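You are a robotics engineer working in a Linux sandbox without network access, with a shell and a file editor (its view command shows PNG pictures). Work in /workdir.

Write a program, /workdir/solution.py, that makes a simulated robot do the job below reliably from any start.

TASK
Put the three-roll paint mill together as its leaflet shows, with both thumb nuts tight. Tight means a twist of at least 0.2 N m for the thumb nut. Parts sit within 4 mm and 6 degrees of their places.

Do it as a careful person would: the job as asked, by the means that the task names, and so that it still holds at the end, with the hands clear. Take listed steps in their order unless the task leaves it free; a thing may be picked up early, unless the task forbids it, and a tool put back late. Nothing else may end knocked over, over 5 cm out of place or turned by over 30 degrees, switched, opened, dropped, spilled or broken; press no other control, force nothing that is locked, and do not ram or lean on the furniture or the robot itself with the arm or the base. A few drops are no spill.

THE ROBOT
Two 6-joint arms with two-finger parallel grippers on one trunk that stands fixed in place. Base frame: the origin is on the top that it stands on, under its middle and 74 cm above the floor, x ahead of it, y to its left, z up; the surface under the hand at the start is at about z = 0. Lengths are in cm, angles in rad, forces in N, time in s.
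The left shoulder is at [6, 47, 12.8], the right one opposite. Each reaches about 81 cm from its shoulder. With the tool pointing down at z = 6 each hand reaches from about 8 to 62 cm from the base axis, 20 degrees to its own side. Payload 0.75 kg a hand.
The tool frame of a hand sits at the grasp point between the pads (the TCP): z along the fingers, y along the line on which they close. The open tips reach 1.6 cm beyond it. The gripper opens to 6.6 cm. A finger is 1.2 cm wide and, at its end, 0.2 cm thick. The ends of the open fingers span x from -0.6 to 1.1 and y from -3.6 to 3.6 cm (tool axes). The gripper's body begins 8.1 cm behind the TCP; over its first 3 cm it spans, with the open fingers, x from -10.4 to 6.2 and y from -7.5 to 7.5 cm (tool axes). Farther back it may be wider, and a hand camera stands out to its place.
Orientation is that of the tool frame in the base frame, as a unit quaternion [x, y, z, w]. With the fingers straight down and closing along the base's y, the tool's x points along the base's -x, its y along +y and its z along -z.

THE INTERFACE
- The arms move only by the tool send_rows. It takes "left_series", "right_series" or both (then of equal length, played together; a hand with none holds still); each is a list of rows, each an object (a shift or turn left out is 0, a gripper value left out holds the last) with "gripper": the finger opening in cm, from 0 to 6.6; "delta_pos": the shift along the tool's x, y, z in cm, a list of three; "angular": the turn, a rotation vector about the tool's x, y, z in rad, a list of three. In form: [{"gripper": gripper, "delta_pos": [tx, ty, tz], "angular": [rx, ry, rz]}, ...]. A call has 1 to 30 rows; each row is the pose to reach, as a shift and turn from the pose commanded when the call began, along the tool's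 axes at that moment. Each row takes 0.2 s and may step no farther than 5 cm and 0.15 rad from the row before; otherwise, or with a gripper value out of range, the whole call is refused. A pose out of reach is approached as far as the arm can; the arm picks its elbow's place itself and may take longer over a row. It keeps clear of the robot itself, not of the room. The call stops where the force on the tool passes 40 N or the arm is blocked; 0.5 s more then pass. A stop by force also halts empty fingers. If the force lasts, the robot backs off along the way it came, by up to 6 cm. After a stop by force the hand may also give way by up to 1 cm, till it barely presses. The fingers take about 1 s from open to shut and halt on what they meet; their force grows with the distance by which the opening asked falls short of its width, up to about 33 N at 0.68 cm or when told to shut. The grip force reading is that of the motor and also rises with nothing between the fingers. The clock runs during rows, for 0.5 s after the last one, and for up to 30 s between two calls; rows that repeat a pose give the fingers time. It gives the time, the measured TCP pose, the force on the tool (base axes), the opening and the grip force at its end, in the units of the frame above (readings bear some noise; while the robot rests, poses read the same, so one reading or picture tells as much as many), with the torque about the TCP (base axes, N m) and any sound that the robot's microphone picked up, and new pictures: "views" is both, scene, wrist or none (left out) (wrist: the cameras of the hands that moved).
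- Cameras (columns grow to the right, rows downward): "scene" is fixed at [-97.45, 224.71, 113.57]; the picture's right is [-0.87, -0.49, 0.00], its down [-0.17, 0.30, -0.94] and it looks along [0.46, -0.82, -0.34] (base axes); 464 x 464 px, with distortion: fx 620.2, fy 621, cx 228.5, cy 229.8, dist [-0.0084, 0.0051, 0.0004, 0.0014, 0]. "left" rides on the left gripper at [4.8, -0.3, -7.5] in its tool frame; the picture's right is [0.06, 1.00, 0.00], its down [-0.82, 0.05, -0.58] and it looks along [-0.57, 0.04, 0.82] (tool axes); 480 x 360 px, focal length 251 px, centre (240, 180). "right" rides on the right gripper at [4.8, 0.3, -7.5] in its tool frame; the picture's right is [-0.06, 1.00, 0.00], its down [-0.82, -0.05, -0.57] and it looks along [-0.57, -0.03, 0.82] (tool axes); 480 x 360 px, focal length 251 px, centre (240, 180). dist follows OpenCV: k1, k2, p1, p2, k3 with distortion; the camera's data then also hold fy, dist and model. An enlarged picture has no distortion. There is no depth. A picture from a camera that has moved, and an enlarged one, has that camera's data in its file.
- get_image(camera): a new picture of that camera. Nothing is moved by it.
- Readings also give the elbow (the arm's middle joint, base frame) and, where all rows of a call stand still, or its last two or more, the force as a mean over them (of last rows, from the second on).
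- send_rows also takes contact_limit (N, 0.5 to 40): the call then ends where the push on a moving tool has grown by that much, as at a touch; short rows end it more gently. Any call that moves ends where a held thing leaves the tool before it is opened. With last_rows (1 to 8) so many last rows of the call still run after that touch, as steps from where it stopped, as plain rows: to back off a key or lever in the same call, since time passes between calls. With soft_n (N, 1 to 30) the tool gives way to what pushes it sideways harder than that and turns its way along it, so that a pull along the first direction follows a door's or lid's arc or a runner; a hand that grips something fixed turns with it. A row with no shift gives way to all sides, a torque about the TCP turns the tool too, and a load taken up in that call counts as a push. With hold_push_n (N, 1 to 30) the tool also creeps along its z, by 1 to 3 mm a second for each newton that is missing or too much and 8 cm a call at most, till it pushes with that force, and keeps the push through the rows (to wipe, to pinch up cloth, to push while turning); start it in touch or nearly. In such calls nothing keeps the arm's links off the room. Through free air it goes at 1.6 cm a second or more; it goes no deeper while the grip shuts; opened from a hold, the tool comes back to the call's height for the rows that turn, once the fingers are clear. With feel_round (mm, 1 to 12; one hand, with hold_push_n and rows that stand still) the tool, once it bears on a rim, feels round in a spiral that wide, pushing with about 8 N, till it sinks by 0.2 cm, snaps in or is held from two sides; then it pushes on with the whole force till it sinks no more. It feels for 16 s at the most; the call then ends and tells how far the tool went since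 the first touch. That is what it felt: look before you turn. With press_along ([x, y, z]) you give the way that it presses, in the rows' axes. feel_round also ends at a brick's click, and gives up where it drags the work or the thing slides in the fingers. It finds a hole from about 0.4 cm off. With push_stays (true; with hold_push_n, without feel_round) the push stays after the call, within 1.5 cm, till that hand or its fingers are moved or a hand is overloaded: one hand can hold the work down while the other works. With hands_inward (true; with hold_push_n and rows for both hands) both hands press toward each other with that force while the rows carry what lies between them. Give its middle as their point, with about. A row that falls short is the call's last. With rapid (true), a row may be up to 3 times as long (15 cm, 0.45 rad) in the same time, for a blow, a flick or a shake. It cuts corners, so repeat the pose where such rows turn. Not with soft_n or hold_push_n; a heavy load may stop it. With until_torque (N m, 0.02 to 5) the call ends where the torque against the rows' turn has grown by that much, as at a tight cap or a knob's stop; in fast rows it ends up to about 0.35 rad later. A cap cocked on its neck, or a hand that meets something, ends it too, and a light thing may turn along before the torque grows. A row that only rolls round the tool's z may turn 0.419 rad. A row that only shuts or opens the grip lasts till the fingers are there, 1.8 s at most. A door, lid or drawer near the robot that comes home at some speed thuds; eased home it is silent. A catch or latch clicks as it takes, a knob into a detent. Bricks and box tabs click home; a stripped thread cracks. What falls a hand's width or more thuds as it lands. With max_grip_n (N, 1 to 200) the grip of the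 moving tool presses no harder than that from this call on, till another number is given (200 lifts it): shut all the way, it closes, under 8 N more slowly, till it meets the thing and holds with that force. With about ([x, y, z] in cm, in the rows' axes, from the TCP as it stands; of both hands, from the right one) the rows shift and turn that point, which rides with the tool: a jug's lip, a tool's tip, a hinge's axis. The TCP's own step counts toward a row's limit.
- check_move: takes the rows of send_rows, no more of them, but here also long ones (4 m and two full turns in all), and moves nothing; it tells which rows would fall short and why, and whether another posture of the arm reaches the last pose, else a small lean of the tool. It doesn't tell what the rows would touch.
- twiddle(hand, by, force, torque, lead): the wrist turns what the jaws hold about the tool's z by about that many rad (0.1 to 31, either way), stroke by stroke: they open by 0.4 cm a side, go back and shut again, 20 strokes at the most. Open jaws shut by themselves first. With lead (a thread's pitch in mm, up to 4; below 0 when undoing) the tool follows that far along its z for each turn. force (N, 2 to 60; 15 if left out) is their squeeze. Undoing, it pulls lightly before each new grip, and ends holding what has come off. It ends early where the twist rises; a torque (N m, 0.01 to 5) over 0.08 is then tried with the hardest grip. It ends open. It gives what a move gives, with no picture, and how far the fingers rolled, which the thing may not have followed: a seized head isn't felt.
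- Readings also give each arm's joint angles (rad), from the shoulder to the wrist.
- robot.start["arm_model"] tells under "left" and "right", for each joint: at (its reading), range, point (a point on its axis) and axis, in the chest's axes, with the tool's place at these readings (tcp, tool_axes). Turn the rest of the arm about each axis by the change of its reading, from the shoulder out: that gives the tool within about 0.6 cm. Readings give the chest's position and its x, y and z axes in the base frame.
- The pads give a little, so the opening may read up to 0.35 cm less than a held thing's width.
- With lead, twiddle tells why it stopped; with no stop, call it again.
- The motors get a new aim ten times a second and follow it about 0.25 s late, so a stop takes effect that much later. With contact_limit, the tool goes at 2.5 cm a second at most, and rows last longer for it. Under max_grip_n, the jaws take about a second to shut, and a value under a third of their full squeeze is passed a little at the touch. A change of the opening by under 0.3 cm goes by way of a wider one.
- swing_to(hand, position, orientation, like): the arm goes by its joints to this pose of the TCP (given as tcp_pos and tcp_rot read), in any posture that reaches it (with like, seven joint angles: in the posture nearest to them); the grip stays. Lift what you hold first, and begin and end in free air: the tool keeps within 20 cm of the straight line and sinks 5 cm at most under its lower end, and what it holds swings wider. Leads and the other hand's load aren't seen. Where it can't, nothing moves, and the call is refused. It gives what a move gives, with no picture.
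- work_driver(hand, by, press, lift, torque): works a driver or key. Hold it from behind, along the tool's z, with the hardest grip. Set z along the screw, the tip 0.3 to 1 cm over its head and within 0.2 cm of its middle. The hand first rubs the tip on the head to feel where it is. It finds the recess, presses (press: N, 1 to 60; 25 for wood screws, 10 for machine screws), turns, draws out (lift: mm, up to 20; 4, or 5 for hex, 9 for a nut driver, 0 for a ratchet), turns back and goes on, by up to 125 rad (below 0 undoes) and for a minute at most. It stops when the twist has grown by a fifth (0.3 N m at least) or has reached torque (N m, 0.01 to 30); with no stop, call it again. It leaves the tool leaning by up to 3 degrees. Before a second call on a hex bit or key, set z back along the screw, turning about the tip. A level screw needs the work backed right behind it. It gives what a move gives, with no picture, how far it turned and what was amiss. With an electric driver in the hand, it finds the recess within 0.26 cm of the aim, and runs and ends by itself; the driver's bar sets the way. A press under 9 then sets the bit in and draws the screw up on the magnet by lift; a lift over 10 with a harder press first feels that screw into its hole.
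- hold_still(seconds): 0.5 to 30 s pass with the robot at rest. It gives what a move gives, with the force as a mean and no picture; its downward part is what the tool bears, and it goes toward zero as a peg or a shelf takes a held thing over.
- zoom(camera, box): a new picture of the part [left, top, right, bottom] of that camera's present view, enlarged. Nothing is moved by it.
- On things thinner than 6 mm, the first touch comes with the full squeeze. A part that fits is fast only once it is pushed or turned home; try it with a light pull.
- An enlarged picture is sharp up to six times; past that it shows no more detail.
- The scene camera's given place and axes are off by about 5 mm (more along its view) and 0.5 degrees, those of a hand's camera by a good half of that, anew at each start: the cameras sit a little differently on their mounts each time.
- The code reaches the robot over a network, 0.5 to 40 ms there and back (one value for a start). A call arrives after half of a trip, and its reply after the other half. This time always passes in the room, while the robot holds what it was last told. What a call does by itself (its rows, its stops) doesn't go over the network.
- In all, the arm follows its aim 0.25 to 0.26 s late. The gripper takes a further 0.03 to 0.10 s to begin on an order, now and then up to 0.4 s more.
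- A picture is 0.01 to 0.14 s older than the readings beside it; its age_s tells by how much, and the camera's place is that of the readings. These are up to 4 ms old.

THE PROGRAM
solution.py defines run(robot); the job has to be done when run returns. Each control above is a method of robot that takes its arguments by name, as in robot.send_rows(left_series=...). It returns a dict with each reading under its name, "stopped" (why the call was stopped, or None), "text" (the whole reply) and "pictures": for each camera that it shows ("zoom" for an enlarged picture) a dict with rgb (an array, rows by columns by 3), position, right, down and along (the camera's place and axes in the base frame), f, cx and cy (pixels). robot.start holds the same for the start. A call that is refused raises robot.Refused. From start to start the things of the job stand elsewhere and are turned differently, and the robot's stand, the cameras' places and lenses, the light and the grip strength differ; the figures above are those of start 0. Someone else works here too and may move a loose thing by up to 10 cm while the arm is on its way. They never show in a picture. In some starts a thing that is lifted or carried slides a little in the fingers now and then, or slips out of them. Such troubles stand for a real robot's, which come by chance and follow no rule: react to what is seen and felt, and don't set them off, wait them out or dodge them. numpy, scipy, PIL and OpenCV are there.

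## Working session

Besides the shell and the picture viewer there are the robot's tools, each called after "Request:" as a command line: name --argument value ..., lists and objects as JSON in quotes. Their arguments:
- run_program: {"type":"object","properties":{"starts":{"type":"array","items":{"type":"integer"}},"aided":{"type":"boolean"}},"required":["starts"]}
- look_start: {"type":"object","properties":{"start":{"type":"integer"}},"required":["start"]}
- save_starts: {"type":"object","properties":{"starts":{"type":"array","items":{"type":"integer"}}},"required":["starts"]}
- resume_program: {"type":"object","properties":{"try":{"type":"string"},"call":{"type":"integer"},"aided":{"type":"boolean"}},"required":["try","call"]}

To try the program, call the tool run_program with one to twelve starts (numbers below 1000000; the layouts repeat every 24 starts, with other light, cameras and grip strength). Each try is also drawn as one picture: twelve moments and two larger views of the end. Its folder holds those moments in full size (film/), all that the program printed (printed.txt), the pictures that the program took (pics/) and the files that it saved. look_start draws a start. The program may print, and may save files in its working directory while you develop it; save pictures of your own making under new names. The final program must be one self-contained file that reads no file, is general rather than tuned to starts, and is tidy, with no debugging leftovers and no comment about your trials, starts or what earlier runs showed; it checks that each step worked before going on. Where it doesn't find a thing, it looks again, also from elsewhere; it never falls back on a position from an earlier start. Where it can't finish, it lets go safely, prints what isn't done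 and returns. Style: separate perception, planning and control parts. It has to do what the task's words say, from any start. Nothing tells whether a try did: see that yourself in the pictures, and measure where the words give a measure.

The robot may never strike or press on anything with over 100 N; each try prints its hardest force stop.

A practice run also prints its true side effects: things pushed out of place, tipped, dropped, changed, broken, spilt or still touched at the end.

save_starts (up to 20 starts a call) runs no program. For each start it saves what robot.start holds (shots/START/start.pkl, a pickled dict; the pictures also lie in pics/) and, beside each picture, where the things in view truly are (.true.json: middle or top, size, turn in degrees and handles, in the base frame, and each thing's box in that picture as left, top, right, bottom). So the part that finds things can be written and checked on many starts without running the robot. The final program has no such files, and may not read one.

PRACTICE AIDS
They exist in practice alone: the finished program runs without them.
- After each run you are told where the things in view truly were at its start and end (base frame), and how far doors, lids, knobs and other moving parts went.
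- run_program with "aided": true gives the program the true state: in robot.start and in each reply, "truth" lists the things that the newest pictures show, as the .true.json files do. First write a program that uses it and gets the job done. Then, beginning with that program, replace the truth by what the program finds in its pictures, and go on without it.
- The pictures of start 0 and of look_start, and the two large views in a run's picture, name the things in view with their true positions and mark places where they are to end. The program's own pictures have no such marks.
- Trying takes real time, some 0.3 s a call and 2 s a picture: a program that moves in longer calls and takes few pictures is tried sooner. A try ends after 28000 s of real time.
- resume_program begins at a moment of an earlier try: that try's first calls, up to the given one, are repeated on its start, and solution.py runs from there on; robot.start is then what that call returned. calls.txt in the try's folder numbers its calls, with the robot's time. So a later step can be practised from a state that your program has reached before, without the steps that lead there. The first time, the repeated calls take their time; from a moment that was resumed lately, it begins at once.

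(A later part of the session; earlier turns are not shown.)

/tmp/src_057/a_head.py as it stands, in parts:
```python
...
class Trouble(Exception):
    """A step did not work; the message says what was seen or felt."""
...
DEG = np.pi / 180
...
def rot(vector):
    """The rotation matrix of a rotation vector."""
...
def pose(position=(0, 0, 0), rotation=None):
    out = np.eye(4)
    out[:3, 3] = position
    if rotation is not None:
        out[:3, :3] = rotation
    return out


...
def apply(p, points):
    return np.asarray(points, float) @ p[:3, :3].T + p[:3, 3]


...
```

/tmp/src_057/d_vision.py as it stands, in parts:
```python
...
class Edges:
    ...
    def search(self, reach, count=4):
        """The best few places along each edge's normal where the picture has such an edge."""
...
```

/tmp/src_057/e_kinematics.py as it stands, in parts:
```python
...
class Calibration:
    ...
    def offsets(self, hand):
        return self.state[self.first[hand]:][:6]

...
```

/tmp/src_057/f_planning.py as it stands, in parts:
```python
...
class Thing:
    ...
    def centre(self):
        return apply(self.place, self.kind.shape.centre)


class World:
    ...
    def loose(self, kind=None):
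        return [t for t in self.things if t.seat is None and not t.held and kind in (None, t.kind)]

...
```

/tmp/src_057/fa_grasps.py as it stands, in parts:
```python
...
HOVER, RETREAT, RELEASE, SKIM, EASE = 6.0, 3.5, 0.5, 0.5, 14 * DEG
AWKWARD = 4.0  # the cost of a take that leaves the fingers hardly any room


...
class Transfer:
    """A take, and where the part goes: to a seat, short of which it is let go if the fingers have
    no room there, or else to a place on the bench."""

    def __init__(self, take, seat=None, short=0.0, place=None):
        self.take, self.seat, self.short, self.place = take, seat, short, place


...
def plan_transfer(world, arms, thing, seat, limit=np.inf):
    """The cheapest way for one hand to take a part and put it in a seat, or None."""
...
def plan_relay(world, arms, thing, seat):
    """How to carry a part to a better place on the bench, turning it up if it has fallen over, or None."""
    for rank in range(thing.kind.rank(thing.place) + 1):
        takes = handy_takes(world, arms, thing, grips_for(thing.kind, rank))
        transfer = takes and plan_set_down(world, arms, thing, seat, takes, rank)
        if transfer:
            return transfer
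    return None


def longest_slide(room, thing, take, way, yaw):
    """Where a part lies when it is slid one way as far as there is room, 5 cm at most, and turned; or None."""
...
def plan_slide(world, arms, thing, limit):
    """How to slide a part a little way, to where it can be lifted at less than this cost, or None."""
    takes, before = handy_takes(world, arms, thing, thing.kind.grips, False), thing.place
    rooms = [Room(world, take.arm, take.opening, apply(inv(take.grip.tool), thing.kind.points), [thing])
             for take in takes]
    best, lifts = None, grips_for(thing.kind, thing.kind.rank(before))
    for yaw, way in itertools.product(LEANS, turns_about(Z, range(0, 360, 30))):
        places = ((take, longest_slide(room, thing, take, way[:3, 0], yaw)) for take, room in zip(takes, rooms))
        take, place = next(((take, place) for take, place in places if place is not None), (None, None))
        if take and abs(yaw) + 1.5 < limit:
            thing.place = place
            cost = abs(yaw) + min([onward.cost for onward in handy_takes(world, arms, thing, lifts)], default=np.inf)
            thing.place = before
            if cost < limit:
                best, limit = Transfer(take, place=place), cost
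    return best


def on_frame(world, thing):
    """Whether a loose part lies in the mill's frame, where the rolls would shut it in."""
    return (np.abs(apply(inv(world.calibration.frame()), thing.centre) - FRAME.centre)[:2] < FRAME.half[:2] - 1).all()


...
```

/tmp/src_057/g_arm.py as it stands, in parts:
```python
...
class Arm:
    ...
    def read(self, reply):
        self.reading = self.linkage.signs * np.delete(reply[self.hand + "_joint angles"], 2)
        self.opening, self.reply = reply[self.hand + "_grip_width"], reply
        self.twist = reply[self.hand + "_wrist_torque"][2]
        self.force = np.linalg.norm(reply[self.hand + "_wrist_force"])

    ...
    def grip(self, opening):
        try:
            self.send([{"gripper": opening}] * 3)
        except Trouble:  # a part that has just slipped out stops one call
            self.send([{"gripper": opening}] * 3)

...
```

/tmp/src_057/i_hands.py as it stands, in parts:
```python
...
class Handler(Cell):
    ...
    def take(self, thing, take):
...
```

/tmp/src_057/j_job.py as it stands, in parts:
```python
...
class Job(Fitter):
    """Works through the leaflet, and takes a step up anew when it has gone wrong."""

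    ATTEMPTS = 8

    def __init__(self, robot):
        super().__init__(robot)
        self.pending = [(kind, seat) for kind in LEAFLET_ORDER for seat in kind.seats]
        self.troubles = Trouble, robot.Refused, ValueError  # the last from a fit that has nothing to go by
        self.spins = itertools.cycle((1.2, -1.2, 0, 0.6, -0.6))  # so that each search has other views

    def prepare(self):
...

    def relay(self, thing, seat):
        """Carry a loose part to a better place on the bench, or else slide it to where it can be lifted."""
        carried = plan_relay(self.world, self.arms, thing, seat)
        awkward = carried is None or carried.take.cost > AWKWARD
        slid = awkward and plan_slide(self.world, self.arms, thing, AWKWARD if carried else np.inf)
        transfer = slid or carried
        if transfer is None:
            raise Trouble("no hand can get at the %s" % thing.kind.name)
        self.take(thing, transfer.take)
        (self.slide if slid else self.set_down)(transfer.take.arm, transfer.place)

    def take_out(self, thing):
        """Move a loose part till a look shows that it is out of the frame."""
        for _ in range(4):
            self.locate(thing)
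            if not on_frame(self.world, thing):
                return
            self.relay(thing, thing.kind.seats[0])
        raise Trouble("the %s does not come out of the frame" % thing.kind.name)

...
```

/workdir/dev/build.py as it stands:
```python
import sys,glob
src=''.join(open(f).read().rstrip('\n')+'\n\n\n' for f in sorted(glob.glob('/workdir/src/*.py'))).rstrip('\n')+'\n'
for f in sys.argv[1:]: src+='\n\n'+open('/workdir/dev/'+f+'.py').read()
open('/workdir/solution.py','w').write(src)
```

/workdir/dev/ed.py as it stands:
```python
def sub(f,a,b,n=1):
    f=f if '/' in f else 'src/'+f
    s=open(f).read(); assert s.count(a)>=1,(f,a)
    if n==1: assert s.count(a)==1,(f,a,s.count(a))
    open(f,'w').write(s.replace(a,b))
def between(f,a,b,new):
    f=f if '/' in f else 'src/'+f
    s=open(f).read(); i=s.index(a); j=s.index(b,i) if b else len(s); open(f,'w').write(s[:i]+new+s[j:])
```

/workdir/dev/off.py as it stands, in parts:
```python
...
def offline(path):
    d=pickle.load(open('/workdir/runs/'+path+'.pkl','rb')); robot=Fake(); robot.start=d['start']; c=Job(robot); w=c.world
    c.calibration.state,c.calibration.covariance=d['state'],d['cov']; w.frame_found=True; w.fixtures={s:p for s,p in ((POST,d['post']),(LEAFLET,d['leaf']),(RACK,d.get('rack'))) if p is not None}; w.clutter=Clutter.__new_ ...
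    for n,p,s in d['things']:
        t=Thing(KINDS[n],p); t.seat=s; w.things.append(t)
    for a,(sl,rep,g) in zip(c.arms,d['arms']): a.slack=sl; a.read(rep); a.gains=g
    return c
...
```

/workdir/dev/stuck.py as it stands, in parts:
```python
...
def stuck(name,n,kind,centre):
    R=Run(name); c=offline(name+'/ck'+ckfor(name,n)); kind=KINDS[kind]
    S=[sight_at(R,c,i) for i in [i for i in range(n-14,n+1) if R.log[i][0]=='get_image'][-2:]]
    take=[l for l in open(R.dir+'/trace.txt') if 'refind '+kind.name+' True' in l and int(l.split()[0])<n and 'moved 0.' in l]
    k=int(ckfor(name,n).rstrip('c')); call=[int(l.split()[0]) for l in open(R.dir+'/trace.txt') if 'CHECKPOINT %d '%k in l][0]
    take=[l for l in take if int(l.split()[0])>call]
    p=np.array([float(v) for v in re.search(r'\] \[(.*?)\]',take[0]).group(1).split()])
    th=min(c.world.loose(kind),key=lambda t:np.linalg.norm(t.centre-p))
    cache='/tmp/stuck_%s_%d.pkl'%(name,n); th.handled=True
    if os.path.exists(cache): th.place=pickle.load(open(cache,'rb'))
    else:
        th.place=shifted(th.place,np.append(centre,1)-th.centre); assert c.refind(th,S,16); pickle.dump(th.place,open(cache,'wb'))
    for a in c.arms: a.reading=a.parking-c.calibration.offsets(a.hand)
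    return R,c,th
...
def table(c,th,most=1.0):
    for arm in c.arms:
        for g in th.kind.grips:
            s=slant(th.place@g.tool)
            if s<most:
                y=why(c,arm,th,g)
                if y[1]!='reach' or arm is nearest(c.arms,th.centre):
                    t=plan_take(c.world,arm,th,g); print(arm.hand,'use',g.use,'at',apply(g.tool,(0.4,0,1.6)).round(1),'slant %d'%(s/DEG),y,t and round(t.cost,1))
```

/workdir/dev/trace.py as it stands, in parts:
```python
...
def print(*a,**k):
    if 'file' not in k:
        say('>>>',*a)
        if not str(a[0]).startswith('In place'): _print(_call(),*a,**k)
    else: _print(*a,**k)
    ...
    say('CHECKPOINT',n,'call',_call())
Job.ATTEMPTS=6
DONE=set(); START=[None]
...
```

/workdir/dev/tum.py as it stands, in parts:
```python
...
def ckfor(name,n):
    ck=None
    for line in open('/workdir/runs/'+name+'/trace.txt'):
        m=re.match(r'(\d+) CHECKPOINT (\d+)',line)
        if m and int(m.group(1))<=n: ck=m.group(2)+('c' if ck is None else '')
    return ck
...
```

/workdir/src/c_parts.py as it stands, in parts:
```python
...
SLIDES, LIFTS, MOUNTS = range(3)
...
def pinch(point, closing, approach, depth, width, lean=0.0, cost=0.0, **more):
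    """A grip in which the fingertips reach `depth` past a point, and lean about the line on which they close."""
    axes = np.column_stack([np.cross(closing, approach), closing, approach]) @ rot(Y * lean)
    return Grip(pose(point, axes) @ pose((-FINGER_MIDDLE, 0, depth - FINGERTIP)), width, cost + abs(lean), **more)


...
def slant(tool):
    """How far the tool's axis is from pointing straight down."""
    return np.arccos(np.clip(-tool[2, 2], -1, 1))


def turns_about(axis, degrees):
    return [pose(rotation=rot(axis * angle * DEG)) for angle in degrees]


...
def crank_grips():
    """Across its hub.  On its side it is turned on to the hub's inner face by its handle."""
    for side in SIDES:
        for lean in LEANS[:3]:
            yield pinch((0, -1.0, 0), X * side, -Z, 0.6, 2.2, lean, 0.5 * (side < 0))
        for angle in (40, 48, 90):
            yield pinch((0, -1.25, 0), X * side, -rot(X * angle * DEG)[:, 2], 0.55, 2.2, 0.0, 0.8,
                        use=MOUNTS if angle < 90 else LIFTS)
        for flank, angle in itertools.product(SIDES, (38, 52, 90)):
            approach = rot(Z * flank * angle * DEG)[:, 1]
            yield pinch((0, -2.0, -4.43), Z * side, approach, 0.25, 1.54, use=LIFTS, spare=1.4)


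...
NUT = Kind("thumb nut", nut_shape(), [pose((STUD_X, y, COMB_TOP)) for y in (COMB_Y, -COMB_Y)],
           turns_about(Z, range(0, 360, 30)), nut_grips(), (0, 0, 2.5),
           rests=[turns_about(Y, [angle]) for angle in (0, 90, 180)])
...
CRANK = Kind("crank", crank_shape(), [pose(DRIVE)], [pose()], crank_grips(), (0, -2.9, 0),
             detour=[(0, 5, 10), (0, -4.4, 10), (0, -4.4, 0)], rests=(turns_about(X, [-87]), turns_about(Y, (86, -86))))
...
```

```bash
cd /workdir && f(){ awk -v a=$2 -v b=$3 '$1>=a && $1<=b' runs/058_start$1/trace.txt | grep -v -E 'push|rub|frame True|misfit|neighbour|unsettled' | cut -c1-170; echo; }; f 163 905 1090; f 163 1105 1135;  f 163 1188 1245; f 163 795 806
```

```text
908 DROPPED thumb nut share 0.21 from [ 40.18 -30.88  10.59] true [43.0, -36.7, 1.1] y-24 t47
908 >>> Trouble: the fingers read 0.0 cm, which is not the thumb nut
919   refind thumb nut True [0.48, 0.53, 0.67] [ 42.04 -36.92   1.1 ] y-152 up [-0.7 -0.   0.7] moved 5.8 true [43.0, -36.7, 1.1] y-24 t47
925   refind thumb nut True [0.73, 0.73, 0.58] [ 41.96 -36.85   1.1 ] y-151 up [-0.7 -0.   0.7] moved 0.1 true [43.0, -36.7, 1.1] y-24 t47
925 TAKE thumb nut right slant 24 at [ 0.28 -0.16  0.62] open 3.96 cost 3.2 out [[0.0, 0.0, 8.0]]
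929    measure s0.61 n65 d[0.17 0.09 0.03] [-0.7 -0.1  0.6] a0.98 [ 42.1  -36.92   0.99] y-150 true [43.0, -36.7, 1.1] y-24 t47
932    measure s0.57 n55 d[ 0.05  0.01 -0.04] [ 0.1 -0.  -0.1] a0.97 [ 42.11 -36.92   0.93] y-150 true [43.0, -36.7, 1.1] y-24 t47
944    held s0.22 n63 d[ 0.06 -0.05 -0.03] [-0.3  0.5  0. ] w 2.5 [ 41.55 -36.95   8.39] y-152 true [42.3, -36.7, 8.4] y-11 t49
944  SET DOWN [  8.   -22.     0.04] up [-0.  0.  1.] slant 37
947    held s0.28 n66 d[-0.08 -0.08 -0.  ] [0.5 2.2 0.4] w 2.5 [  8.5  -22.17   5.68] y-89 true [8.9, -22.4, 5.6] y39 t2
957   PUT thumb nut true [7.3, -23.0, 0.8] y48 t0
963   refind thumb nut True [0.55, 0.42, 0.44] [  6.64 -22.98   0.77] y-89 up [ 0. -0.  1.] moved 1.9 true [7.3, -23.1, 0.8] y47 t0
963 TAKE thumb nut right slant 0 at [0.  0.  0.3] open 4.5600000000000005 cost 0.4 out [[0.0, 0.0, 5.0]]
967    measure s0.45 n144 d[ 0.15  0.07 -0.04] [-0.1 -0.  -0. ] a0.30 [  6.79 -22.91   0.73] y-90 true [7.3, -23.1, 0.8] y47 t0
971    measure s0.40 n175 d[-0.   -0.   -0.02] [-0.2 -0.3  0.2] a-0.07 NONE true [7.3, -23.1, 0.8] y47 t0
971 >>> Trouble: the thumb nut does not show where it was
979   refind thumb nut True [0.63, 0.64, 0.53] [  6.61 -22.9    0.76] y-90 up [-0. -0.  1.] moved 0.2 true [7.3, -23.1, 0.8] y47 t0
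979 TAKE thumb nut right slant 0 at [0.  0.  0.3] open 4.5600000000000005 cost 0.4 out [[0.0, 0.0, 5.0]]
983    measure s0.66 n145 d[ 0.02 -0.05 -0.22] [ 0.1 -0.2  0. ] a0.99 [  6.63 -22.96   0.55] y-90 true [7.3, -23.1, 0.8] y47 t0
986    measure s0.63 n173 d[0.02 0.06 0.03] [-0.2  0.2 -0. ] a0.99 [  6.66 -22.9    0.57] y-90 true [7.3, -23.1, 0.8] y47 t0
990 >>> Trouble: stopped in row 5 (right hand): the force on the tool passed its limit at 42 N (the readings are from after the stop)
1000   refind thumb nut True [0.6, 0.62, 0.5] [  6.61 -22.87   0.77] y-90 up [-0. -0.  1.] moved 0.2 true [7.3, -23.1, 0.8] y46 t0
1000 TAKE thumb nut right slant 0 at [0.  0.  0.3] open 4.5600000000000005 cost 0.4 out [[0.0, 0.0, 5.0]]
1005    measure s0.68 n146 d[ 0.01 -0.02 -0.22] [ 1.   0.1 -0.1] a0.99 [  6.62 -22.89   0.55] y-90 true [7.3, -23.1, 0.8] y46 t0
1012    measure s0.48 n163 d[-0.08  0.11  0.04] [ 1.   0.7 -0.1] a0.64 [  6.55 -22.79   0.59] y-90 true [7.3, -23.0, 0.8] y45 t0
1024 >>> Trouble: the fingers read 0.3 cm, which is not the thumb nut
1035   refind thumb nut True [0.53, 0.47, 0.43] [  2.31 -26.83   0.76] y-90 up [-0.  0.  1.] moved 5.9 true [3.1, -27.0, 0.8] y47 t0
1041   refind thumb nut True [0.67, 0.68, 0.54] [  2.36 -26.79   0.76] y-90 up [-0. -0.  1.] moved 0.1 true [3.1, -27.0, 0.8] y47 t0
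1041 TAKE thumb nut right slant 0 at [0.  0.  0.3] open 4.5600000000000005 cost 0.4 out [[0.0, 0.0, 5.0]]
1046    measure s0.65 n145 d[ 0.04 -0.02 -0.2 ] [-0.1  0.2 -0. ] a0.99 [  2.39 -26.82   0.57] y-90 true [3.1, -27.0, 0.8] y47 t0
1049    measure s0.62 n176 d[0.   0.03 0.03] [-0.4  0.7 -0.1] a0.99 [  2.4  -26.79   0.6 ] y-90 true [3.1, -27.0, 0.8] y47 t0
1051 >>> Trouble: the fingers met something on their way to the thumb nut
1060   refind thumb nut True [0.79, 0.78, 0.63] [  2.41 -26.81   0.76] y-90 up [-0. -0.  1.] moved 0.2 true [3.1, -27.0, 0.8] y47 t0
1060 TAKE thumb nut right slant 0 at [0.  0.  0.3] open 4.5600000000000005 cost 0.4 out [[0.0, 0.0, 5.0]]
1064    measure s0.66 n141 d[-0.01  0.06 -0.17] [-0.1  0.  -0. ] a0.99 [  2.4  -26.75   0.59] y-90 true [3.1, -27.0, 0.8] y47 t0
1068    measure s0.65 n165 d[ 0.05 -0.03 -0.01] [-0.3  0.1 -0.1] a0.99 [  2.45 -26.78   0.58] y-90 true [3.1, -27.0, 0.8] y47 t0
1078    held s0.88 n65 d[0.03 0.05 0.08] [ 0.4 -0.1  0. ] w 2.37 [  2.52 -26.84   5.44] y-89 true [3.1, -27.1, 5.6] y46 t0
1081    held s0.73 n59 d[ 0.    0.   -0.02] [-0.3  0.  -0. ] w 2.35 [31.17 -9.71 21.13] y-120 true [31.6, -9.7, 21.4] y15 t0
1084    held s0.87 n60 d[-0.   -0.01 -0.03] [-1.1  0.6  0. ] w 2.35 [31.01 -9.71 13.66] y-120 true [31.3, -9.6, 13.7] y15 t1
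1087    held s0.91 n61 d[-0.01 -0.    0.05] [ 0.7 -0.4 -0. ] w 2.35 [31.02 -9.52 13.35] y56 true [31.2, -9.5, 13.4] y-168 t1

1107    measure s0.68 n137 d[ 0.03 -0.02  0.79] [-0.6  0.3 -0. ] a0.98 [31.   -9.7  11.92] y-120 true [31.3, -9.6, 12.0] y-117 t0
1111    measure s0.66 n138 d[-0.01 -0.03  0.84] [-0.6 -0.1 -0. ] a0.97 [30.96 -9.69 11.97] y-120 true [31.3, -9.6, 12.0] y-117 t0
1111 >>> In place thumb nut
1111 CHECKPOINT 7 call 1111
1117   refind hopper False [0, 0, 0] [ 41.02 -34.34   2.02] y109 up [ 0. -0.  1.] moved 0.0 true [2.1, -21.1, 1.8] y-47 t78
1121   refind hopper False [0, 0, 0] [ 41.02 -34.34   2.02] y109 up [ 0. -0.  1.] moved 0.0 true [2.1, -21.1, 1.8] y-47 t78
1125   refind hopper False [0, 0, 0] [ 41.02 -34.34   2.02] y109 up [ 0. -0.  1.] moved 0.0 true [2.1, -21.1, 1.8] y-47 t78
1125 >>> Trouble: the hopper is not where it was

1191 DROPPED hopper share 0.22 from [  9.13 -16.2    6.63] true [15.8, -13.3, 2.0] y-33 t180
1191 >>> Trouble: the fingers read 0.0 cm, which is not the hopper
1203   refind hopper True [0, 0.58, 0.44] [ 15.36 -13.07   2.06] y-33 up [-0. -0. -1.] moved 7.3 true [15.8, -13.3, 2.0] y-33 t180
1209   refind hopper True [0.44, 0.44, 0.36] [ 15.4  -13.09   2.05] y-33 up [-0.  0. -1.] moved 0.0 true [15.8, -13.3, 2.0] y-33 t180
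1209 TAKE hopper right slant 43 at [ 0.73 -4.23  0.49] open 1.64 cost 1.9 out [[0.0, 0.0, 5.0]]
1214    measure s0.71 n923 d[0.22 0.2  0.27] [-0.9 -0.   0.7] a0.86 [ 15.69 -13.02   1.78] y-34 true [15.8, -13.3, 2.0] y-33 t180
1217    measure s0.70 n935 d[-0.02  0.06 -0.04] [0.2 0.2 0. ] a0.82 [ 15.73 -13.08   1.83] y-34 true [15.8, -13.3, 2.0] y-33 t180
1225 >>> Trouble: the fingers met something on their way to the hopper
1237   refind hopper True [0, 0.63, 0] [ 13.91 -15.92   2.17] y-60 up [-1.  -0.1  0.2] moved 5.7 true [14.3, -15.9, 1.8] y-38 t78
1237 TAKE hopper right slant 49 at [0.25 4.23 3.07] open 2.24 cost 0.5 out [[0.0, 0.0, 5.0]]
1241    measure s0.45 n1175 d[0.12 0.17 0.18] [0.1 1.1 2.8] a0.90 [ 13.91 -15.67   2.08] y-47 true [14.3, -15.9, 1.8] y-38 t78
1245    measure s0.80 n1115 d[ 0.25 -0.09 -0.06] [-0.4 -2.   1.9] a0.90 [ 13.98 -15.74   1.83] y-37 true [14.3, -15.9, 1.8] y-38 t78

802    held s0.92 n61 d[ 0.01  0.03 -0.08] [-2.2  1.2  0. ] w 2.27 [ 49.15 -25.3    5.71] y-89 true [49.8, -24.8, 5.6] y-96 t2
805    held s0.86 n56 d[-0.02 -0.02 -0.32] [-4.6  2.7  0. ] w 2.27 [31.3   1.42 14.01] y58 true [31.2, 1.5, 14.0] y52 t6
805 >>> Trouble: a move leads out of the right arm's reach
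806  SET DOWN [14.    0.    0.01] up [0. 0. 1.] slant 7
```

```bash
cd /workdir && python3 - <<'E'
exec(open('dev/ed.py').read())
sub('src/fa_grasps.py','''AWKWARD = 4.0  # the cost of a take that leaves the fingers hardly any room
''','''CRAMPED, AWKWARD = 2.0, 4.0  # costs of a take from which on a relay, and a slide, may be the better way
''')
sub('src/fa_grasps.py','''def on_frame(world, thing):''','''def plan_move(world, arms, thing, seat, limit):
    """How to carry a part to a better place at less than this cost, or else slide it to where it can be
    lifted; or None."""
    carried = plan_relay(world, arms, thing, seat)
    cost = min(limit, carried.take.cost) if carried else limit
    slid = cost > AWKWARD and plan_slide(world, arms, thing, AWKWARD if cost < np.inf else np.inf)
    return slid or (carried if cost < limit else None)


def on_frame(world, thing):''')
sub('src/fa_grasps.py','''    no room there, or else to a place on the bench."""

    def __init__(self, take, seat=None, short=0.0, place=None):
        self.take, self.seat, self.short, self.place = take, seat, short, place
''','''    no room there, or else to a place on the bench, to which it is carried or slid."""

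    def __init__(self, take, seat=None, short=0.0, place=None, sliding=False):
        self.take, self.seat, self.short, self.place, self.sliding = take, seat, short, place, sliding
''')
sub('src/fa_grasps.py','best, limit = Transfer(take, place=place), cost','best, limit = Transfer(take, place=place, sliding=True), cost')
between('src/j_job.py','    def relay(self, thing, seat):','    def take_out(self','''    def relay(self, thing, seat, limit=np.inf):
        """Move a loose part to a handier place, if that costs less than the limit.  Returns whether it did."""
        transfer = plan_move(self.world, self.arms, thing, seat, limit)
        if transfer:
            self.take(thing, transfer.take)
            (self.slide if transfer.sliding else self.set_down)(transfer.take.arm, transfer.place)
        return bool(transfer)

''')
sub('src/j_job.py','''            self.relay(thing, thing.kind.seats[0])
''','''            if not self.relay(thing, thing.kind.seats[0]):
                break
''')
sub('src/j_job.py','''            if transfer:
                break
            self.relay(thing, seat)
        else:
            raise Trouble("no hand can bring the %s to its place" % kind.name)
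''','''            cost = transfer.take.cost if transfer else np.inf
            if cost < CRAMPED or not self.relay(thing, seat, cost):
                break
            transfer = None
        if transfer is None:
            raise Trouble("no hand can bring the %s to its place" % kind.name)
''')
sub('src/j_job.py','ATTEMPTS = 8','ATTEMPTS = 12')
sub('src/c_parts.py','''    """Across its hub.  On its side it is turned on to the hub's inner face by its handle."""''','''    """Across its hub, or else by its handle.  On its side it is turned by that on to the hub's inner face."""''')
sub('src/c_parts.py','''            yield pinch((0, -2.0, -4.43), Z * side, approach, 0.25, 1.54, use=LIFTS, spare=1.4)
''','''            yield pinch((0, -2.0, -4.43), Z * side, approach, 0.25 if angle < 90 else 0.45, 1.54, use=LIFTS, spare=1.4)
        for turn in turns_about(Y, (0, 45, 90, 135)):
            yield pinch((0, -3.0, -4.43), turn[:3, 2] * side, Y, 0.6, 1.54, cost=0.3, use=LIFTS)
''')
E
sed -n 28,85p src/j_job.py
python3 - <<'E'
exec(open('/workdir/dev/stuck.py').read())
def rep(c,th):
    t0=time.time(); t=plan_transfer(c.world,c.arms,th,th.kind.seats[-1]); cost=t.take.cost if t else np.inf
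    m=plan_move(c.world,c.arms,th,th.kind.seats[-1],cost)
    print(th.kind.name,'direct',cost,m and (m.take.arm.hand,'slant %d'%(slant(th.place@m.take.grip.tool)/DEG),apply(m.take.grip.tool,(0.4,0,1.6)),round(m.take.cost,2),m.sliding,m.place[:3,3]),'%.1fs'%(time.time()-t0))
for name,n in (('058_start158',988),('058_start145',1283)):
    c=offline(name+'/ck'+ckfor(name,n)); th=c.world.loose(CRANK)[0]; th.place=pickle.load(open('/tmp/stuck_%s_%d.pkl'%(name,n),'rb'))
    for a in c.arms: a.reading=a.parking-c.calibration.offsets(a.hand)
    rep(c,th)
c=offline('058_start150/ck6'); th=min(c.world.loose(NUT),key=lambda t:np.linalg.norm(t.centre[:2]-(40,-27)))
th.place=pose((36.35,-15.85,0),rot(Z*110*DEG))
for a in c.arms: a.reading=a.parking-c.calibration.offsets(a.hand)
rep(c,th)
E
```

```text
        return min(self.world.loose(kind), key=lambda thing: np.linalg.norm(thing.centre - goal))

    def relay(self, thing, seat, limit=np.inf):
        """Move a loose part to a handier place, if that costs less than the limit.  Returns whether it did."""
        transfer = plan_move(self.world, self.arms, thing, seat, limit)
        if transfer:
            self.take(thing, transfer.take)
            (self.slide if transfer.sliding else self.set_down)(transfer.take.arm, transfer.place)
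        return bool(transfer)

    def take_out(self, thing):
        """Move a loose part till a look shows that it is out of the frame."""
        for _ in range(4):
            self.locate(thing)
            if not on_frame(self.world, thing):
                return
            if not self.relay(thing, thing.kind.seats[0]):
                break
        raise Trouble("the %s does not come out of the frame" % thing.kind.name)

    def clear_frame(self):
        """Find all rolls, and take out what lies in the frame before they shut it in."""
        for kind in ROLLS:
            self.pick_part(kind, kind.seats[0])
        for thing in self.world.loose():
            if on_frame(self.world, thing) or thing.handled and thing.kind in ROLLS:
                self.take_out(thing)

    def mount(self, kind, seat):
        """Bring a part of a kind to a seat, and let go of it there."""
        thing = self.pick_part(kind, seat)
        for _ in range(5):
            self.locate(thing)
            if self.is_in(kind, thing.place, seat, NUT_RUN * (kind is NUT)):
                thing.seat = seat
                return thing
            transfer = plan_transfer(self.world, self.arms, thing, seat)
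            cost = transfer.take.cost if transfer else np.inf
            if cost < CRAMPED or not self.relay(thing, seat, cost):
                break
            transfer = None
        if transfer is None:
            raise Trouble("no hand can bring the %s to its place" % kind.name)
        arm = transfer.take.arm
        self.take(thing, transfer.take)
        self.world.tries.append((arm, self.calibration.frame() @ transfer.seat @ transfer.take.grip.tool))
        self.bring(arm, transfer.seat)
        if kind is NUT:
            self.start_nut(arm, transfer.seat)
        else:
            self.push_home(arm, transfer.seat, transfer.short)
        thing.seat = transfer.seat
        self.let_go(arm)
        return thing

    def fill(self, kind, seat):
        """One step of the leaflet: mount a part, tighten it if it is a nut, and see that it sits."""
        thing = self.world.seated_at(seat) or self.mount(kind, seat)
crank direct inf ('right', 'slant 4', array([ 0.  , -2.4 , -4.43]), np.float64(0.38), False, array([ 12.  , -15.88,   0.06])) 1.1s
crank direct inf ('right', 'slant 49', array([-0.15, -1.8 , -4.43]), np.float64(2.22), False, array([ 10.  , -19.88,   0.06])) 0.3s
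thumb nut direct 3.213837472819119 ('right', 'slant 19', array([ 0.18, -0.1 ,  0.44]), np.float64(0.91), False, array([  8.  , -22.  ,   0.01])) 1.5s
```

```bash
cd /workdir && sed -i 's/^Job.ATTEMPTS=6/Job.ATTEMPTS=9/' dev/trace.py && sed -i 's/^SEED=2/SEED=3/' dev/x_drop.py && python3 dev/build.py rec trace x_drop
```

```text
(no output)
```

Request:
run_program --starts '[146,152,156,161]' --aided true

```text
start 146: the program ran to its end; ended at 1900 s after 1266 calls; force stops 0; side effects: none; picture: runs/059_start146/film.png
truly, at the start (base frame, cm): two-gear roll middle [18.5, 6.6, 2.3], turned 95.0 degrees; brass-gear roll middle [50.7, 13.1, 2.3], turned 169.0 degrees; black-gear roll middle [17.1, -8.4, 2.5], turned 7.0 degrees; bearing comb middle [20.2, -57.0, 1.9], turned -118.0 degrees; bearing comb middle [40.2, -49.8, 1.9], turned -146.0 degrees; steel hopper middle [47.8, -26.7, 2.0], turned 64.0 degrees; steel apron chute middle [9.8, -21.8, 0.9], turned -92.0 degrees; roll mill crank middle [33.4, -44.0, 5.1], turned 90.0 degrees; thumb nut middle [22.2, -34.3, 0.8], turned 135.0 degrees; thumb nut middle [39.6, -36.8, 0.8], turned -167.0 degrees; leaflet middle [59.8, 43.0, 13.3], turned -90.0 degrees; tube socket middle [40.9, 62.0, 2.1], turned -90.0 degrees; steel barrel middle [33.4, 30.5, 3.1], turned -90.0 degrees; yoke middle [33.4, 62.8, 1.6], turned -90.0 degrees; brass nozzle middle [23.9, 59.2, 2.9], turned -90.0 degrees; empty paint tube middle [23.9, 65.2, 4.5], turned -90.0 degrees
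truly, at the end (base frame, cm): two-gear roll middle [33.5, -13.9, 7.3], turned -90.0 degrees; brass-gear roll middle [37.5, -14.5, 7.3], turned -90.0 degrees; black-gear roll middle [29.3, -13.3, 7.3], turned -90.0 degrees; bearing comb middle [33.4, -19.7, 9.8], turned -91.0 degrees; bearing comb middle [33.4, -8.4, 9.8], turned -92.0 degrees; steel hopper middle [35.6, -14.2, 11.5], turned 90.0 degrees; steel apron chute middle [23.4, -14.3, 4.9], turned -90.0 degrees; roll mill crank middle [41.4, -25.2, 5.1], turned 98.0 degrees; thumb nut middle [31.3, -8.4, 12.0], turned 131.0 degrees; thumb nut middle [11.0, -9.7, 0.8], turned -160.0 degrees; leaflet middle [64.4, -17.4, 13.3], turned -90.0 degrees; brass nozzle middle [23.9, 59.2, 2.9], turned -90.0 degrees; steel barrel middle [33.4, 30.5, 3.1], turned -90.0 degrees; yoke middle [33.4, 62.8, 1.6], turned -90.0 degrees; tube socket middle [40.9, 62.0, 2.1], turned -90.0 degrees; empty paint tube middle [23.9, 65.2, 4.5], turned -90.0 degrees
214 Trouble: the fingers read 0.0 cm, which is not the brass-gear roll
309 Trouble: the fingers read 0.0 cm, which is not the black-gear roll
399 Trouble: the fingers read 0.0 cm, which is not the bearing comb
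578 Trouble: the fingers read 0.0 cm, which is not the thumb nut
606 Trouble: the thumb nut does not show where it was
621 Trouble: the thumb nut does not show where it was
645 Trouble: the fingers met something on their way to the thumb nut
671 Trouble: the fingers met something on their way to the thumb nut
691 Trouble: the thumb nut does not show where it was
746 Trouble: the thumb nut is not where it was
812 Trouble: the thumb nut does not show in the hand as it was taken
845 Trouble: the thumb nut does not show where it was
845 FAILED thumb nut
949 Trouble: the fingers read 0.0 cm, which is not the hopper
1092 Trouble: the fingers read 0.0 cm, which is not the apron chute
1170 Trouble: the fingers read 0.0 cm, which is not the crank
1266 cpu 316

start 152: the program ran to its end; ended at 1301 s after 911 calls; force stops 0; side effects: none; picture: runs/059_start152/film.png
truly, at the start (base frame, cm): two-gear roll middle [34.9, 17.5, 3.4], turned -90.0 degrees; brass-gear roll middle [23.4, 11.1, 2.3], turned 123.0 degrees; black-gear roll middle [46.1, 23.2, 2.0], turned -4.0 degrees; bearing comb middle [29.1, -24.7, 1.9], turned -166.0 degrees; bearing comb middle [19.1, -26.7, 1.9], turned 144.0 degrees; steel hopper middle [47.3, -13.4, 2.0], turned 89.0 degrees; steel apron chute middle [42.6, -32.6, 0.9], turned -69.0 degrees; roll mill crank middle [33.4, -34.0, 5.1], turned 90.0 degrees; thumb nut middle [43.6, -46.7, 0.8], turned 133.0 degrees; thumb nut middle [35.7, -16.9, 0.8], turned -3.0 degrees; steel barrel middle [33.4, 40.5, 3.1], turned -90.0 degrees; brass screw cap middle [24.4, 41.0, 0.8], turned 90.0 degrees; piston middle [32.4, 32.5, 4.1], turned -90.0 degrees; palm knob middle [23.9, 34.0, 1.2], turned 90.0 degrees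; brass nozzle middle [23.9, 69.2, 2.9], turned -90.0 degrees; leaflet middle [59.7, 53.0, 13.3], turned -90.0 degrees
truly, at the end (base frame, cm): two-gear roll middle [33.4, -4.0, 7.3], turned -90.0 degrees; brass-gear roll middle [37.5, -4.5, 7.3], turned -90.0 degrees; black-gear roll middle [29.3, -3.6, 7.3], turned -90.0 degrees; bearing comb middle [33.4, 1.6, 9.8], turned -90.0 degrees; bearing comb middle [33.3, -9.6, 9.8], turned -90.0 degrees; steel hopper middle [35.6, -4.0, 11.5], turned -90.0 degrees; steel apron chute middle [23.4, -4.1, 4.9], turned -90.0 degrees; roll mill crank middle [41.4, -15.2, 5.1], turned 91.0 degrees; thumb nut middle [31.4, -9.6, 12.0], turned 154.0 degrees; thumb nut middle [31.3, 1.6, 12.0], turned -180.0 degrees; leaflet middle [65.0, -7.2, 13.3], turned -90.0 degrees; steel barrel middle [33.4, 40.5, 3.1], turned -90.0 degrees; brass screw cap middle [24.4, 41.0, 0.8], turned 90.0 degrees; piston middle [32.4, 32.5, 4.1], turned -90.0 degrees; palm knob middle [23.9, 34.0, 1.2], turned 90.0 degrees; leaflet middle [59.7, 53.0, 13.3], turned -90.0 degrees
93 Trouble: the fingers read 0.0 cm, which is not the two-gear roll
525 Trouble: the fingers read 0.0 cm, which is not the thumb nut
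663 Trouble: the fingers read 0.0 cm, which is not the apron chute
685 Trouble: no hand can bring the apron chute to its place
765 Trouble: the apron chute does not sit in its place
847 Trouble: the fingers read 0.0 cm, which is not the crank
911 cpu 155

start 156: the program ran to its end; ended at 1625 s after 1015 calls; force stops 0; side effects: none; picture: runs/059_start156/film.png
truly, at the start (base frame, cm): two-gear roll middle [12.9, 19.0, 2.3], turned -30.0 degrees; brass-gear roll middle [22.5, 7.1, 2.3], turned -171.0 degrees; black-gear roll middle [41.9, 9.0, 2.0], turned 18.0 degrees; bearing comb middle [38.4, -43.8, 1.9], turned 3.0 degrees; bearing comb middle [15.3, -18.2, 1.9], turned -38.0 degrees; steel hopper middle [44.7, -19.3, 2.0], turned 13.0 degrees; steel apron chute middle [55.1, -33.5, 0.9], turned 15.0 degrees; roll mill crank middle [33.4, -34.0, 5.1], turned 90.0 degrees; thumb nut middle [29.7, -22.7, 0.8], turned 107.0 degrees; thumb nut middle [43.5, -31.5, 0.8], turned -157.0 degrees; piston middle [32.4, 32.5, 4.1], turned -90.0 degrees; palm knob middle [23.9, 34.0, 1.2], turned 90.0 degrees; leaflet middle [63.1, -2.0, 13.3], turned -91.0 degrees; steel barrel middle [33.4, 40.5, 3.1], turned -90.0 degrees; brass screw cap middle [24.4, 41.0, 0.8], turned 90.0 degrees
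truly, at the end (base frame, cm): two-gear roll middle [33.4, -4.1, 7.3], turned -90.0 degrees; brass-gear roll middle [37.5, -4.5, 7.3], turned -90.0 degrees; black-gear roll middle [29.3, -3.4, 7.3], turned -90.0 degrees; bearing comb middle [33.4, 1.6, 9.8], turned -90.0 degrees; bearing comb middle [33.4, -9.6, 9.8], turned -89.0 degrees; steel hopper middle [35.7, -3.9, 11.5], turned 90.0 degrees; steel apron chute middle [23.4, -4.0, 4.9], turned -90.0 degrees; roll mill crank middle [41.4, -15.2, 5.1], turned 99.0 degrees; thumb nut middle [31.3, 1.6, 12.0], turned 115.0 degrees; thumb nut middle [31.4, -9.6, 12.0], turned -117.0 degrees; leaflet middle [64.6, -2.3, 13.3], turned -88.0 degrees; steel barrel middle [33.4, 40.5, 3.1], turned -90.0 degrees; brass screw cap middle [24.4, 41.0, 0.8], turned 90.0 degrees; piston middle [32.4, 32.5, 4.1], turned -90.0 degrees; palm knob middle [23.9, 34.0, 1.2], turned 90.0 degrees; leaflet middle [59.7, 53.0, 13.3], turned -90.0 degrees
165 Trouble: the fingers read 0.0 cm, which is not the brass-gear roll
258 Trouble: the fingers read 0.0 cm, which is not the black-gear roll
370 Trouble: the fingers read 0.0 cm, which is not the bearing comb
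386 Trouble: the bearing comb is not where it was
669 Trouble: the fingers read 0.0 cm, which is not the thumb nut
757 Trouble: the fingers read 0.0 cm, which is not the hopper
777 Trouble: the hopper does not show where it was
913 Trouble: the fingers read 0.0 cm, which is not the crank
1015 cpu 242

start 161: the program ran to its end; ended at 2750 s after 1506 calls; force stops 0; side effects: none; picture: runs/059_start161/film.png
truly, at the start (base frame, cm): two-gear roll middle [42.3, 9.6, 2.3], turned 168.0 degrees; brass-gear roll middle [20.6, 14.8, 2.3], turned -103.0 degrees; black-gear roll middle [51.0, 21.8, 2.0], turned -148.0 degrees; bearing comb middle [15.1, -15.0, 1.9], turned -147.0 degrees; bearing comb middle [54.2, -34.6, 1.9], turned 27.0 degrees; steel hopper middle [42.3, -25.4, 2.0], turned 119.0 degrees; steel apron chute middle [49.7, -48.2, 0.9], turned -18.0 degrees; roll mill crank middle [33.4, -34.0, 5.1], turned 90.0 degrees; thumb nut middle [32.6, -45.7, 0.8], turned -82.0 degrees; thumb nut middle [19.9, -30.2, 0.8], turned 19.0 degrees; steel barrel middle [33.4, 40.5, 3.1], turned -90.0 degrees; leaflet middle [59.7, 53.0, 13.3], turned -90.0 degrees; palm knob middle [23.9, 34.0, 1.2], turned 90.0 degrees; tube socket middle [40.9, 72.0, 2.1], turned -90.0 degrees; yoke middle [33.4, 72.8, 1.6], turned -90.0 degrees; leaflet middle [64.3, -6.0, 13.3], turned -90.0 degrees
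truly, at the end (base frame, cm): two-gear roll middle [33.4, -4.2, 7.3], turned -90.0 degrees; brass-gear roll middle [37.5, -4.4, 7.3], turned -90.0 degrees; black-gear roll middle [29.3, -3.6, 7.3], turned -90.0 degrees; bearing comb middle [-1.4, -11.2, 0.8], turned 5.0 degrees; bearing comb middle [33.4, 1.6, 9.8], turned -89.0 degrees; steel hopper middle [35.6, -3.9, 11.3], turned 89.0 degrees; steel apron chute middle [26.9, -4.1, 3.2], turned 90.0 degrees; roll mill crank middle [41.4, -15.4, 5.1], turned 100.0 degrees; thumb nut middle [31.4, -9.6, 12.0], turned 19.0 degrees; thumb nut middle [31.3, 1.6, 12.0], turned -65.0 degrees; leaflet middle [64.3, -6.0, 13.3], turned -90.0 degrees; steel barrel middle [33.4, 40.5, 3.1], turned -90.0 degrees; brass screw cap middle [24.4, 41.0, 0.8], turned 90.0 degrees; leaflet middle [59.7, 53.0, 13.3], turned -90.0 degrees
154 Trouble: the left hand has no room there
315 Trouble: the fingers read 0.0 cm, which is not the bearing comb
332 Trouble: the bearing comb is not where it was
429 Trouble: no bearing comb is to be seen
467 Trouble: no bearing comb is to be seen
501 Trouble: no bearing comb is to be seen
538 Trouble: no bearing comb is to be seen
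572 Trouble: no bearing comb is to be seen
610 Trouble: no bearing comb is to be seen
648 Trouble: no bearing comb is to be seen
682 Trouble: no bearing comb is to be seen
719 Trouble: no bearing comb is to be seen
719 FAILED bearing comb
749 Trouble: the fingers read 0.0 cm, which is not the thumb nut
842 Trouble: the fingers read 0.0 cm, which is not the thumb nut
975 Trouble: the fingers read 0.0 cm, which is not the apron chute
1043 Trouble: the apron chute does not sit in its place
1059 Trouble: the apron chute is not where it was
1094 Trouble: no apron chute is to be seen
1132 Trouble: no apron chute is to be seen
1185 Trouble: the apron chute is not where it was
1219 Trouble: no apron chute is to be seen
1256 Trouble: no apron chute is to be seen
1290 Trouble: no apron chute is to be seen
1290 FAILED apron chute
1320 Trouble: the fingers read 0.0 cm, which is not the crank
1506 cpu 723
```

```bash
cd /workdir && f(){ awk -v a=$2 -v b=$3 '$1>=a && $1<=b' runs/059_start$1/trace.txt | grep -v -E 'push|rub|frame True|misfit|neighbour|unsettled|SURVEY' | cut -c1-160; echo; }; f 146 576 700; f 161 150 155; f 161 313 333;  f 161 973 1060 | grep -v held; f 152 662 766 | grep -v held
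```

```text
578 DROPPED thumb nut share 0.43 from [ 38.82 -27.49  12.33] true [44.9, -24.9, 0.8] y-158 t0
578 >>> Trouble: the fingers read 0.0 cm, which is not the thumb nut
589   refind thumb nut True [0.9, 0.65, 0.5] [ 45.9  -24.49   0.77] y-89 up [0. 0. 1.] moved 7.7 true [44.9, -24.9, 0.8] y-158 t0
595   refind thumb nut True [0.77, 0.78, 0.62] [ 45.98 -24.46   0.78] y-89 up [-0.  0.  1.] moved 0.1 true [44.9, -24.9, 0.8] y-158 t0
595 TAKE thumb nut right slant 20 at [-0.21  0.    0.44] open 4.5600000000000005 cost 3.1 out [[0.0, 0.0, 8.0]]
599    measure s0.98 n19 d[ 0.11  0.01 -0.03] [-0.  0. -0.] a1.00 [ 46.09 -24.46   0.75] y-90 true [44.9, -24.9, 0.8] y-158 t0
606    measure s0.00 n0 d[ 0.  0. -0.] [0. 0. 0.] a0.00 NONE true [31.3, -8.4, 12.0] y131 t0
606 >>> Trouble: the thumb nut does not show where it was
617   refind thumb nut True [0.62, 0.62, 0.5] [ 45.96 -24.49   0.76] y-90 up [-0.  0.  1.] moved 0.1 true [44.9, -24.9, 0.8] y-158 t0
617 TAKE thumb nut right slant 20 at [-0.18  0.1   0.44] open 4.5600000000000005 cost 3.0 out [[0.0, 0.0, 8.0]]
621    measure s0.00 n0 d[ 0. -0. -0.] [0. 0. 0.] a0.00 NONE true [31.3, -8.4, 12.0] y131 t0
621 >>> Trouble: the thumb nut does not show where it was
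631   refind thumb nut True [0.77, 0.78, 0.62] [ 45.99 -24.5    0.77] y-90 up [-0.  0.  1.] moved 0.0 true [44.9, -24.9, 0.8] y-158 t0
631 TAKE thumb nut right slant 1 at [0.  0.  0.3] open 3.96 cost 3.2 out [[0.0, 0.0, 8.0]]
636    measure s0.65 n141 d[-0.08 -0.01 -0.11] [-1.   0.   0.1] a0.98 [ 45.91 -24.5    0.66] y-89 true [44.9, -24.9, 0.8] y-158 t0
640    measure s0.57 n164 d[ 0.11 -0.04  0.14] [-0.1 -0.1 -0. ] a0.99 [ 46.03 -24.54   0.8 ] y-90 true [44.9, -24.9, 0.8] y-158 t0
645 >>> Trouble: the fingers met something on their way to the thumb nut
656   refind thumb nut True [0.77, 0.78, 0.63] [ 45.96 -24.53   0.79] y-90 up [-0.  0.  1.] moved 0.1 true [44.9, -24.9, 0.8] y-158 t0
656 TAKE thumb nut right slant 0 at [0.  0.  0.3] open 4.5600000000000005 cost 3.1 out [[0.0, 0.0, 8.0]]
660    measure s0.81 n60 d[ 0.13 -0.04  0.11] [-0.4 -0.3 -0. ] a1.00 [ 46.09 -24.57   0.91] y-90 true [44.9, -24.9, 0.8] y-158 t0
663    measure s0.81 n46 d[ 0.01 -0.02 -0.15] [-0.6 -0.5 -0. ] a1.00 [ 46.1  -24.59   0.76] y-90 true [44.9, -24.9, 0.8] y-158 t0
671 >>> Trouble: the fingers met something on their way to the thumb nut
684   refind thumb nut True [0.76, 0.77, 0.62] [ 45.97 -24.44   0.77] y-90 up [-0.  0.  1.] moved 0.2 true [44.9, -24.9, 0.8] y-158 t0
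684 TAKE thumb nut right slant 20 at [-0.1   0.18  0.44] open 3.96 cost 3.2 out [[0.0, 0.0, 8.0]]
688    measure s0.93 n23 d[0.13 0.04 0.01] [-0. -0. -0.] a1.00 [ 46.1  -24.4    0.78] y-90 true [44.9, -24.9, 0.8] y-158 t0
691    measure s0.00 n0 d[-0.  0. -0.] [0. 0. 0.] a0.00 NONE true [44.9, -24.9, 0.8] y-158 t0
691 >>> Trouble: the thumb nut does not show where it was

154    held s0.62 n207 d[0.02 0.08 0.09] [-3.2  0.   0.5] w 3.95 [20.48 15.27  6.46] y-103 true [20.4, 15.2, 6.6] y-104 t3
154 >>> Trouble: the left hand has no room there
154  SET DOWN [12.28  1.52  2.72] up [0. 0. 1.] slant 11

313    NOTE heard thud, thud
315 DROPPED bearing comb share 0.68 from [27.79 -0.59 17.71] true [-1.4, -11.2, 0.8] y5 t90
315 >>> Trouble: the fingers read 0.0 cm, which is not the bearing comb
324   refind bearing comb False [0, 0, 0] [27.76 -0.65 19.54] y-105 up [0. 0. 1.] moved 0.0 true [-1.4, -11.2, 0.8] y5 t90
328   refind bearing comb False [0, 0, 0] [27.76 -0.65 19.54] y-105 up [0. 0. 1.] moved 0.0 true [-1.4, -11.2, 0.8] y5 t90
332   refind bearing comb False [0, 0, 0] [27.76 -0.65 19.54] y-105 up [0. 0. 1.] moved 0.0 true [-1.4, -11.2, 0.8] y5 t90
332 >>> Trouble: the bearing comb is not where it was

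975 DROPPED apron chute share 0.50 from [ 36.43 -22.98  13.74] true [39.2, -25.2, 0.9] y106 t0
975 >>> Trouble: the fingers read 0.0 cm, which is not the apron chute
985   refind apron chute True [0.65, 0] [ 38.95 -25.3    0.98] y-73 up [0. 0. 1.] moved 6.0 true [39.2, -25.2, 0.9] y106 t0
991   refind apron chute True [0.59, 0.47] [ 38.92 -25.25   0.98] y-73 up [ 0. -0.  1.] moved 0.0 true [39.2, -25.2, 0.9] y106 t0
991 TAKE apron chute right slant 0 at [-3.8   4.36  0.2 ] open 2.2800000000000002 cost 0.0 out [[0.0, 0.0, 5.0]]
995    measure s0.70 n744 d[-0.01  0.02 -0.26] [0.5 0.1 0.1] a0.59 [ 38.91 -25.23   0.72] y-73 true [39.2, -25.2, 0.9] y106 t0
998    measure s0.75 n629 d[-0.02 -0.04  0.  ] [ 0.   0.3 -0.1] a0.44 [ 38.9  -25.28   0.72] y-73 true [39.2, -25.2, 0.9] y106 t0
1013  SEAT short 0.0 [ 1.43  0.49  1.42 -0.54  1.21  1.62]
1034    measure s0.24 n441 d[ 0.43 -0.44 -0.88] [ 1.  -4.7 -0.7] a0.09 NONE true [26.9, -4.1, 3.2] y90 t18
1038    measure s0.28 n575 d[ 0.05 -0.14 -0.1 ] [ 1.   1.9 -0. ] a0.37 NONE true [26.9, -4.1, 3.2] y90 t18
1043    measure s0.19 n666 d[ 0.75  0.05 -0.27] [-1.3 -2.   0.4] a-0.19 NONE true [26.9, -4.1, 3.2] y90 t18
1043 >>> Trouble: the apron chute does not sit in its place
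1051   refind apron chute False [0, 0] [23.29 -4.12  4.91] y-90 up [ 0.5 -0.   0.9] moved 0.0 true [26.9, -4.1, 3.2] y90 t18
1055   refind apron chute False [0, 0] [23.29 -4.12  4.91] y-90 up [ 0.5 -0.   0.9] moved 0.0 true [26.9, -4.1, 3.2] y90 t18
1059   refind apron chute False [0, 0] [23.29 -4.12  4.91] y-90 up [ 0.5 -0.   0.9] moved 0.0 true [26.9, -4.1, 3.2] y90 t18
1059 >>> Trouble: the apron chute is not where it was

663 DROPPED apron chute share 0.69 from [35.23 -2.68 33.47] true [31.9, -1.6, 14.0] y-83 t10
663 >>> Trouble: the fingers read 0.0 cm, which is not the apron chute
674   refind apron chute True [0, 0.38] [31.39  4.71  8.49] y102 up [ 0.  -0.8 -0.6] moved 26.6 true [31.9, -1.6, 14.0] y-83 t10
681   refind apron chute False [0, 0] [31.39  4.71  8.49] y102 up [ 0.  -0.8 -0.6] moved 0.0 true [31.9, -1.6, 14.0] y-83 t10
685   refind apron chute True [0, 0.38] [29.58 -4.09 11.32] y-176 up [ 0.5  0.9 -0.1] moved 12.0 true [31.9, -1.6, 14.0] y-83 t10
685 >>> Trouble: no hand can bring the apron chute to its place
696   refind apron chute False [0, 0] [29.58 -4.09 11.32] y-176 up [ 0.5  0.9 -0.1] moved 0.0 true [31.9, -1.6, 14.0] y-83 t10
700   refind apron chute True [0, 0.31] [32.49 -1.23 12.48] y100 up [-0.2 -0.1  1. ] moved 5.2 true [31.9, -1.6, 14.0] y-83 t10
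706   refind apron chute True [0.4, 0.42] [31.91 -1.8  14.  ] y96 up [-0.2 -0.   1. ] moved 1.7 true [31.9, -1.6, 14.0] y-83 t10
706 TAKE apron chute left slant 9 at [-3.8  -4.36  0.2 ] open 2.2800000000000002 cost 0.0 out [[0.0, 0.0, 5.0]]
714    measure s0.62 n796 d[-0.01  0.12 -0.38] [ 0.3 -2.6 -0.2] a0.94 [32.   -1.9  13.62] y96 true [31.9, -1.6, 14.0] y-83 t10
719    measure s0.59 n728 d[ 0.04 -0.02 -0.02] [ 1.   1.  -0.1] a0.92 [31.96 -1.89 13.6 ] y96 true [31.9, -1.6, 14.0] y-83 t10
733  SEAT short 0.0 [-1.46  0.8   0.88  0.54  1.41 -1.52]
756    measure s0.15 n652 d[-0.04 -0.54 -0.67] [-1.7  2.1 -1.8] a-1.84 NONE true [18.2, -4.2, 1.5] y91 t9
760    measure s0.16 n489 d[-0.24 -0.42 -0.76] [-0.5  1.8 -0.4] a-1.60 NONE true [18.2, -4.2, 1.5] y91 t9
765    measure s0.13 n913 d[-0.69 -0.35  0.16] [1.5 4.8 0.1] a-1.30 NONE true [18.2, -4.2, 1.5] y91 t9
765 >>> Trouble: the apron chute does not sit in its place
```

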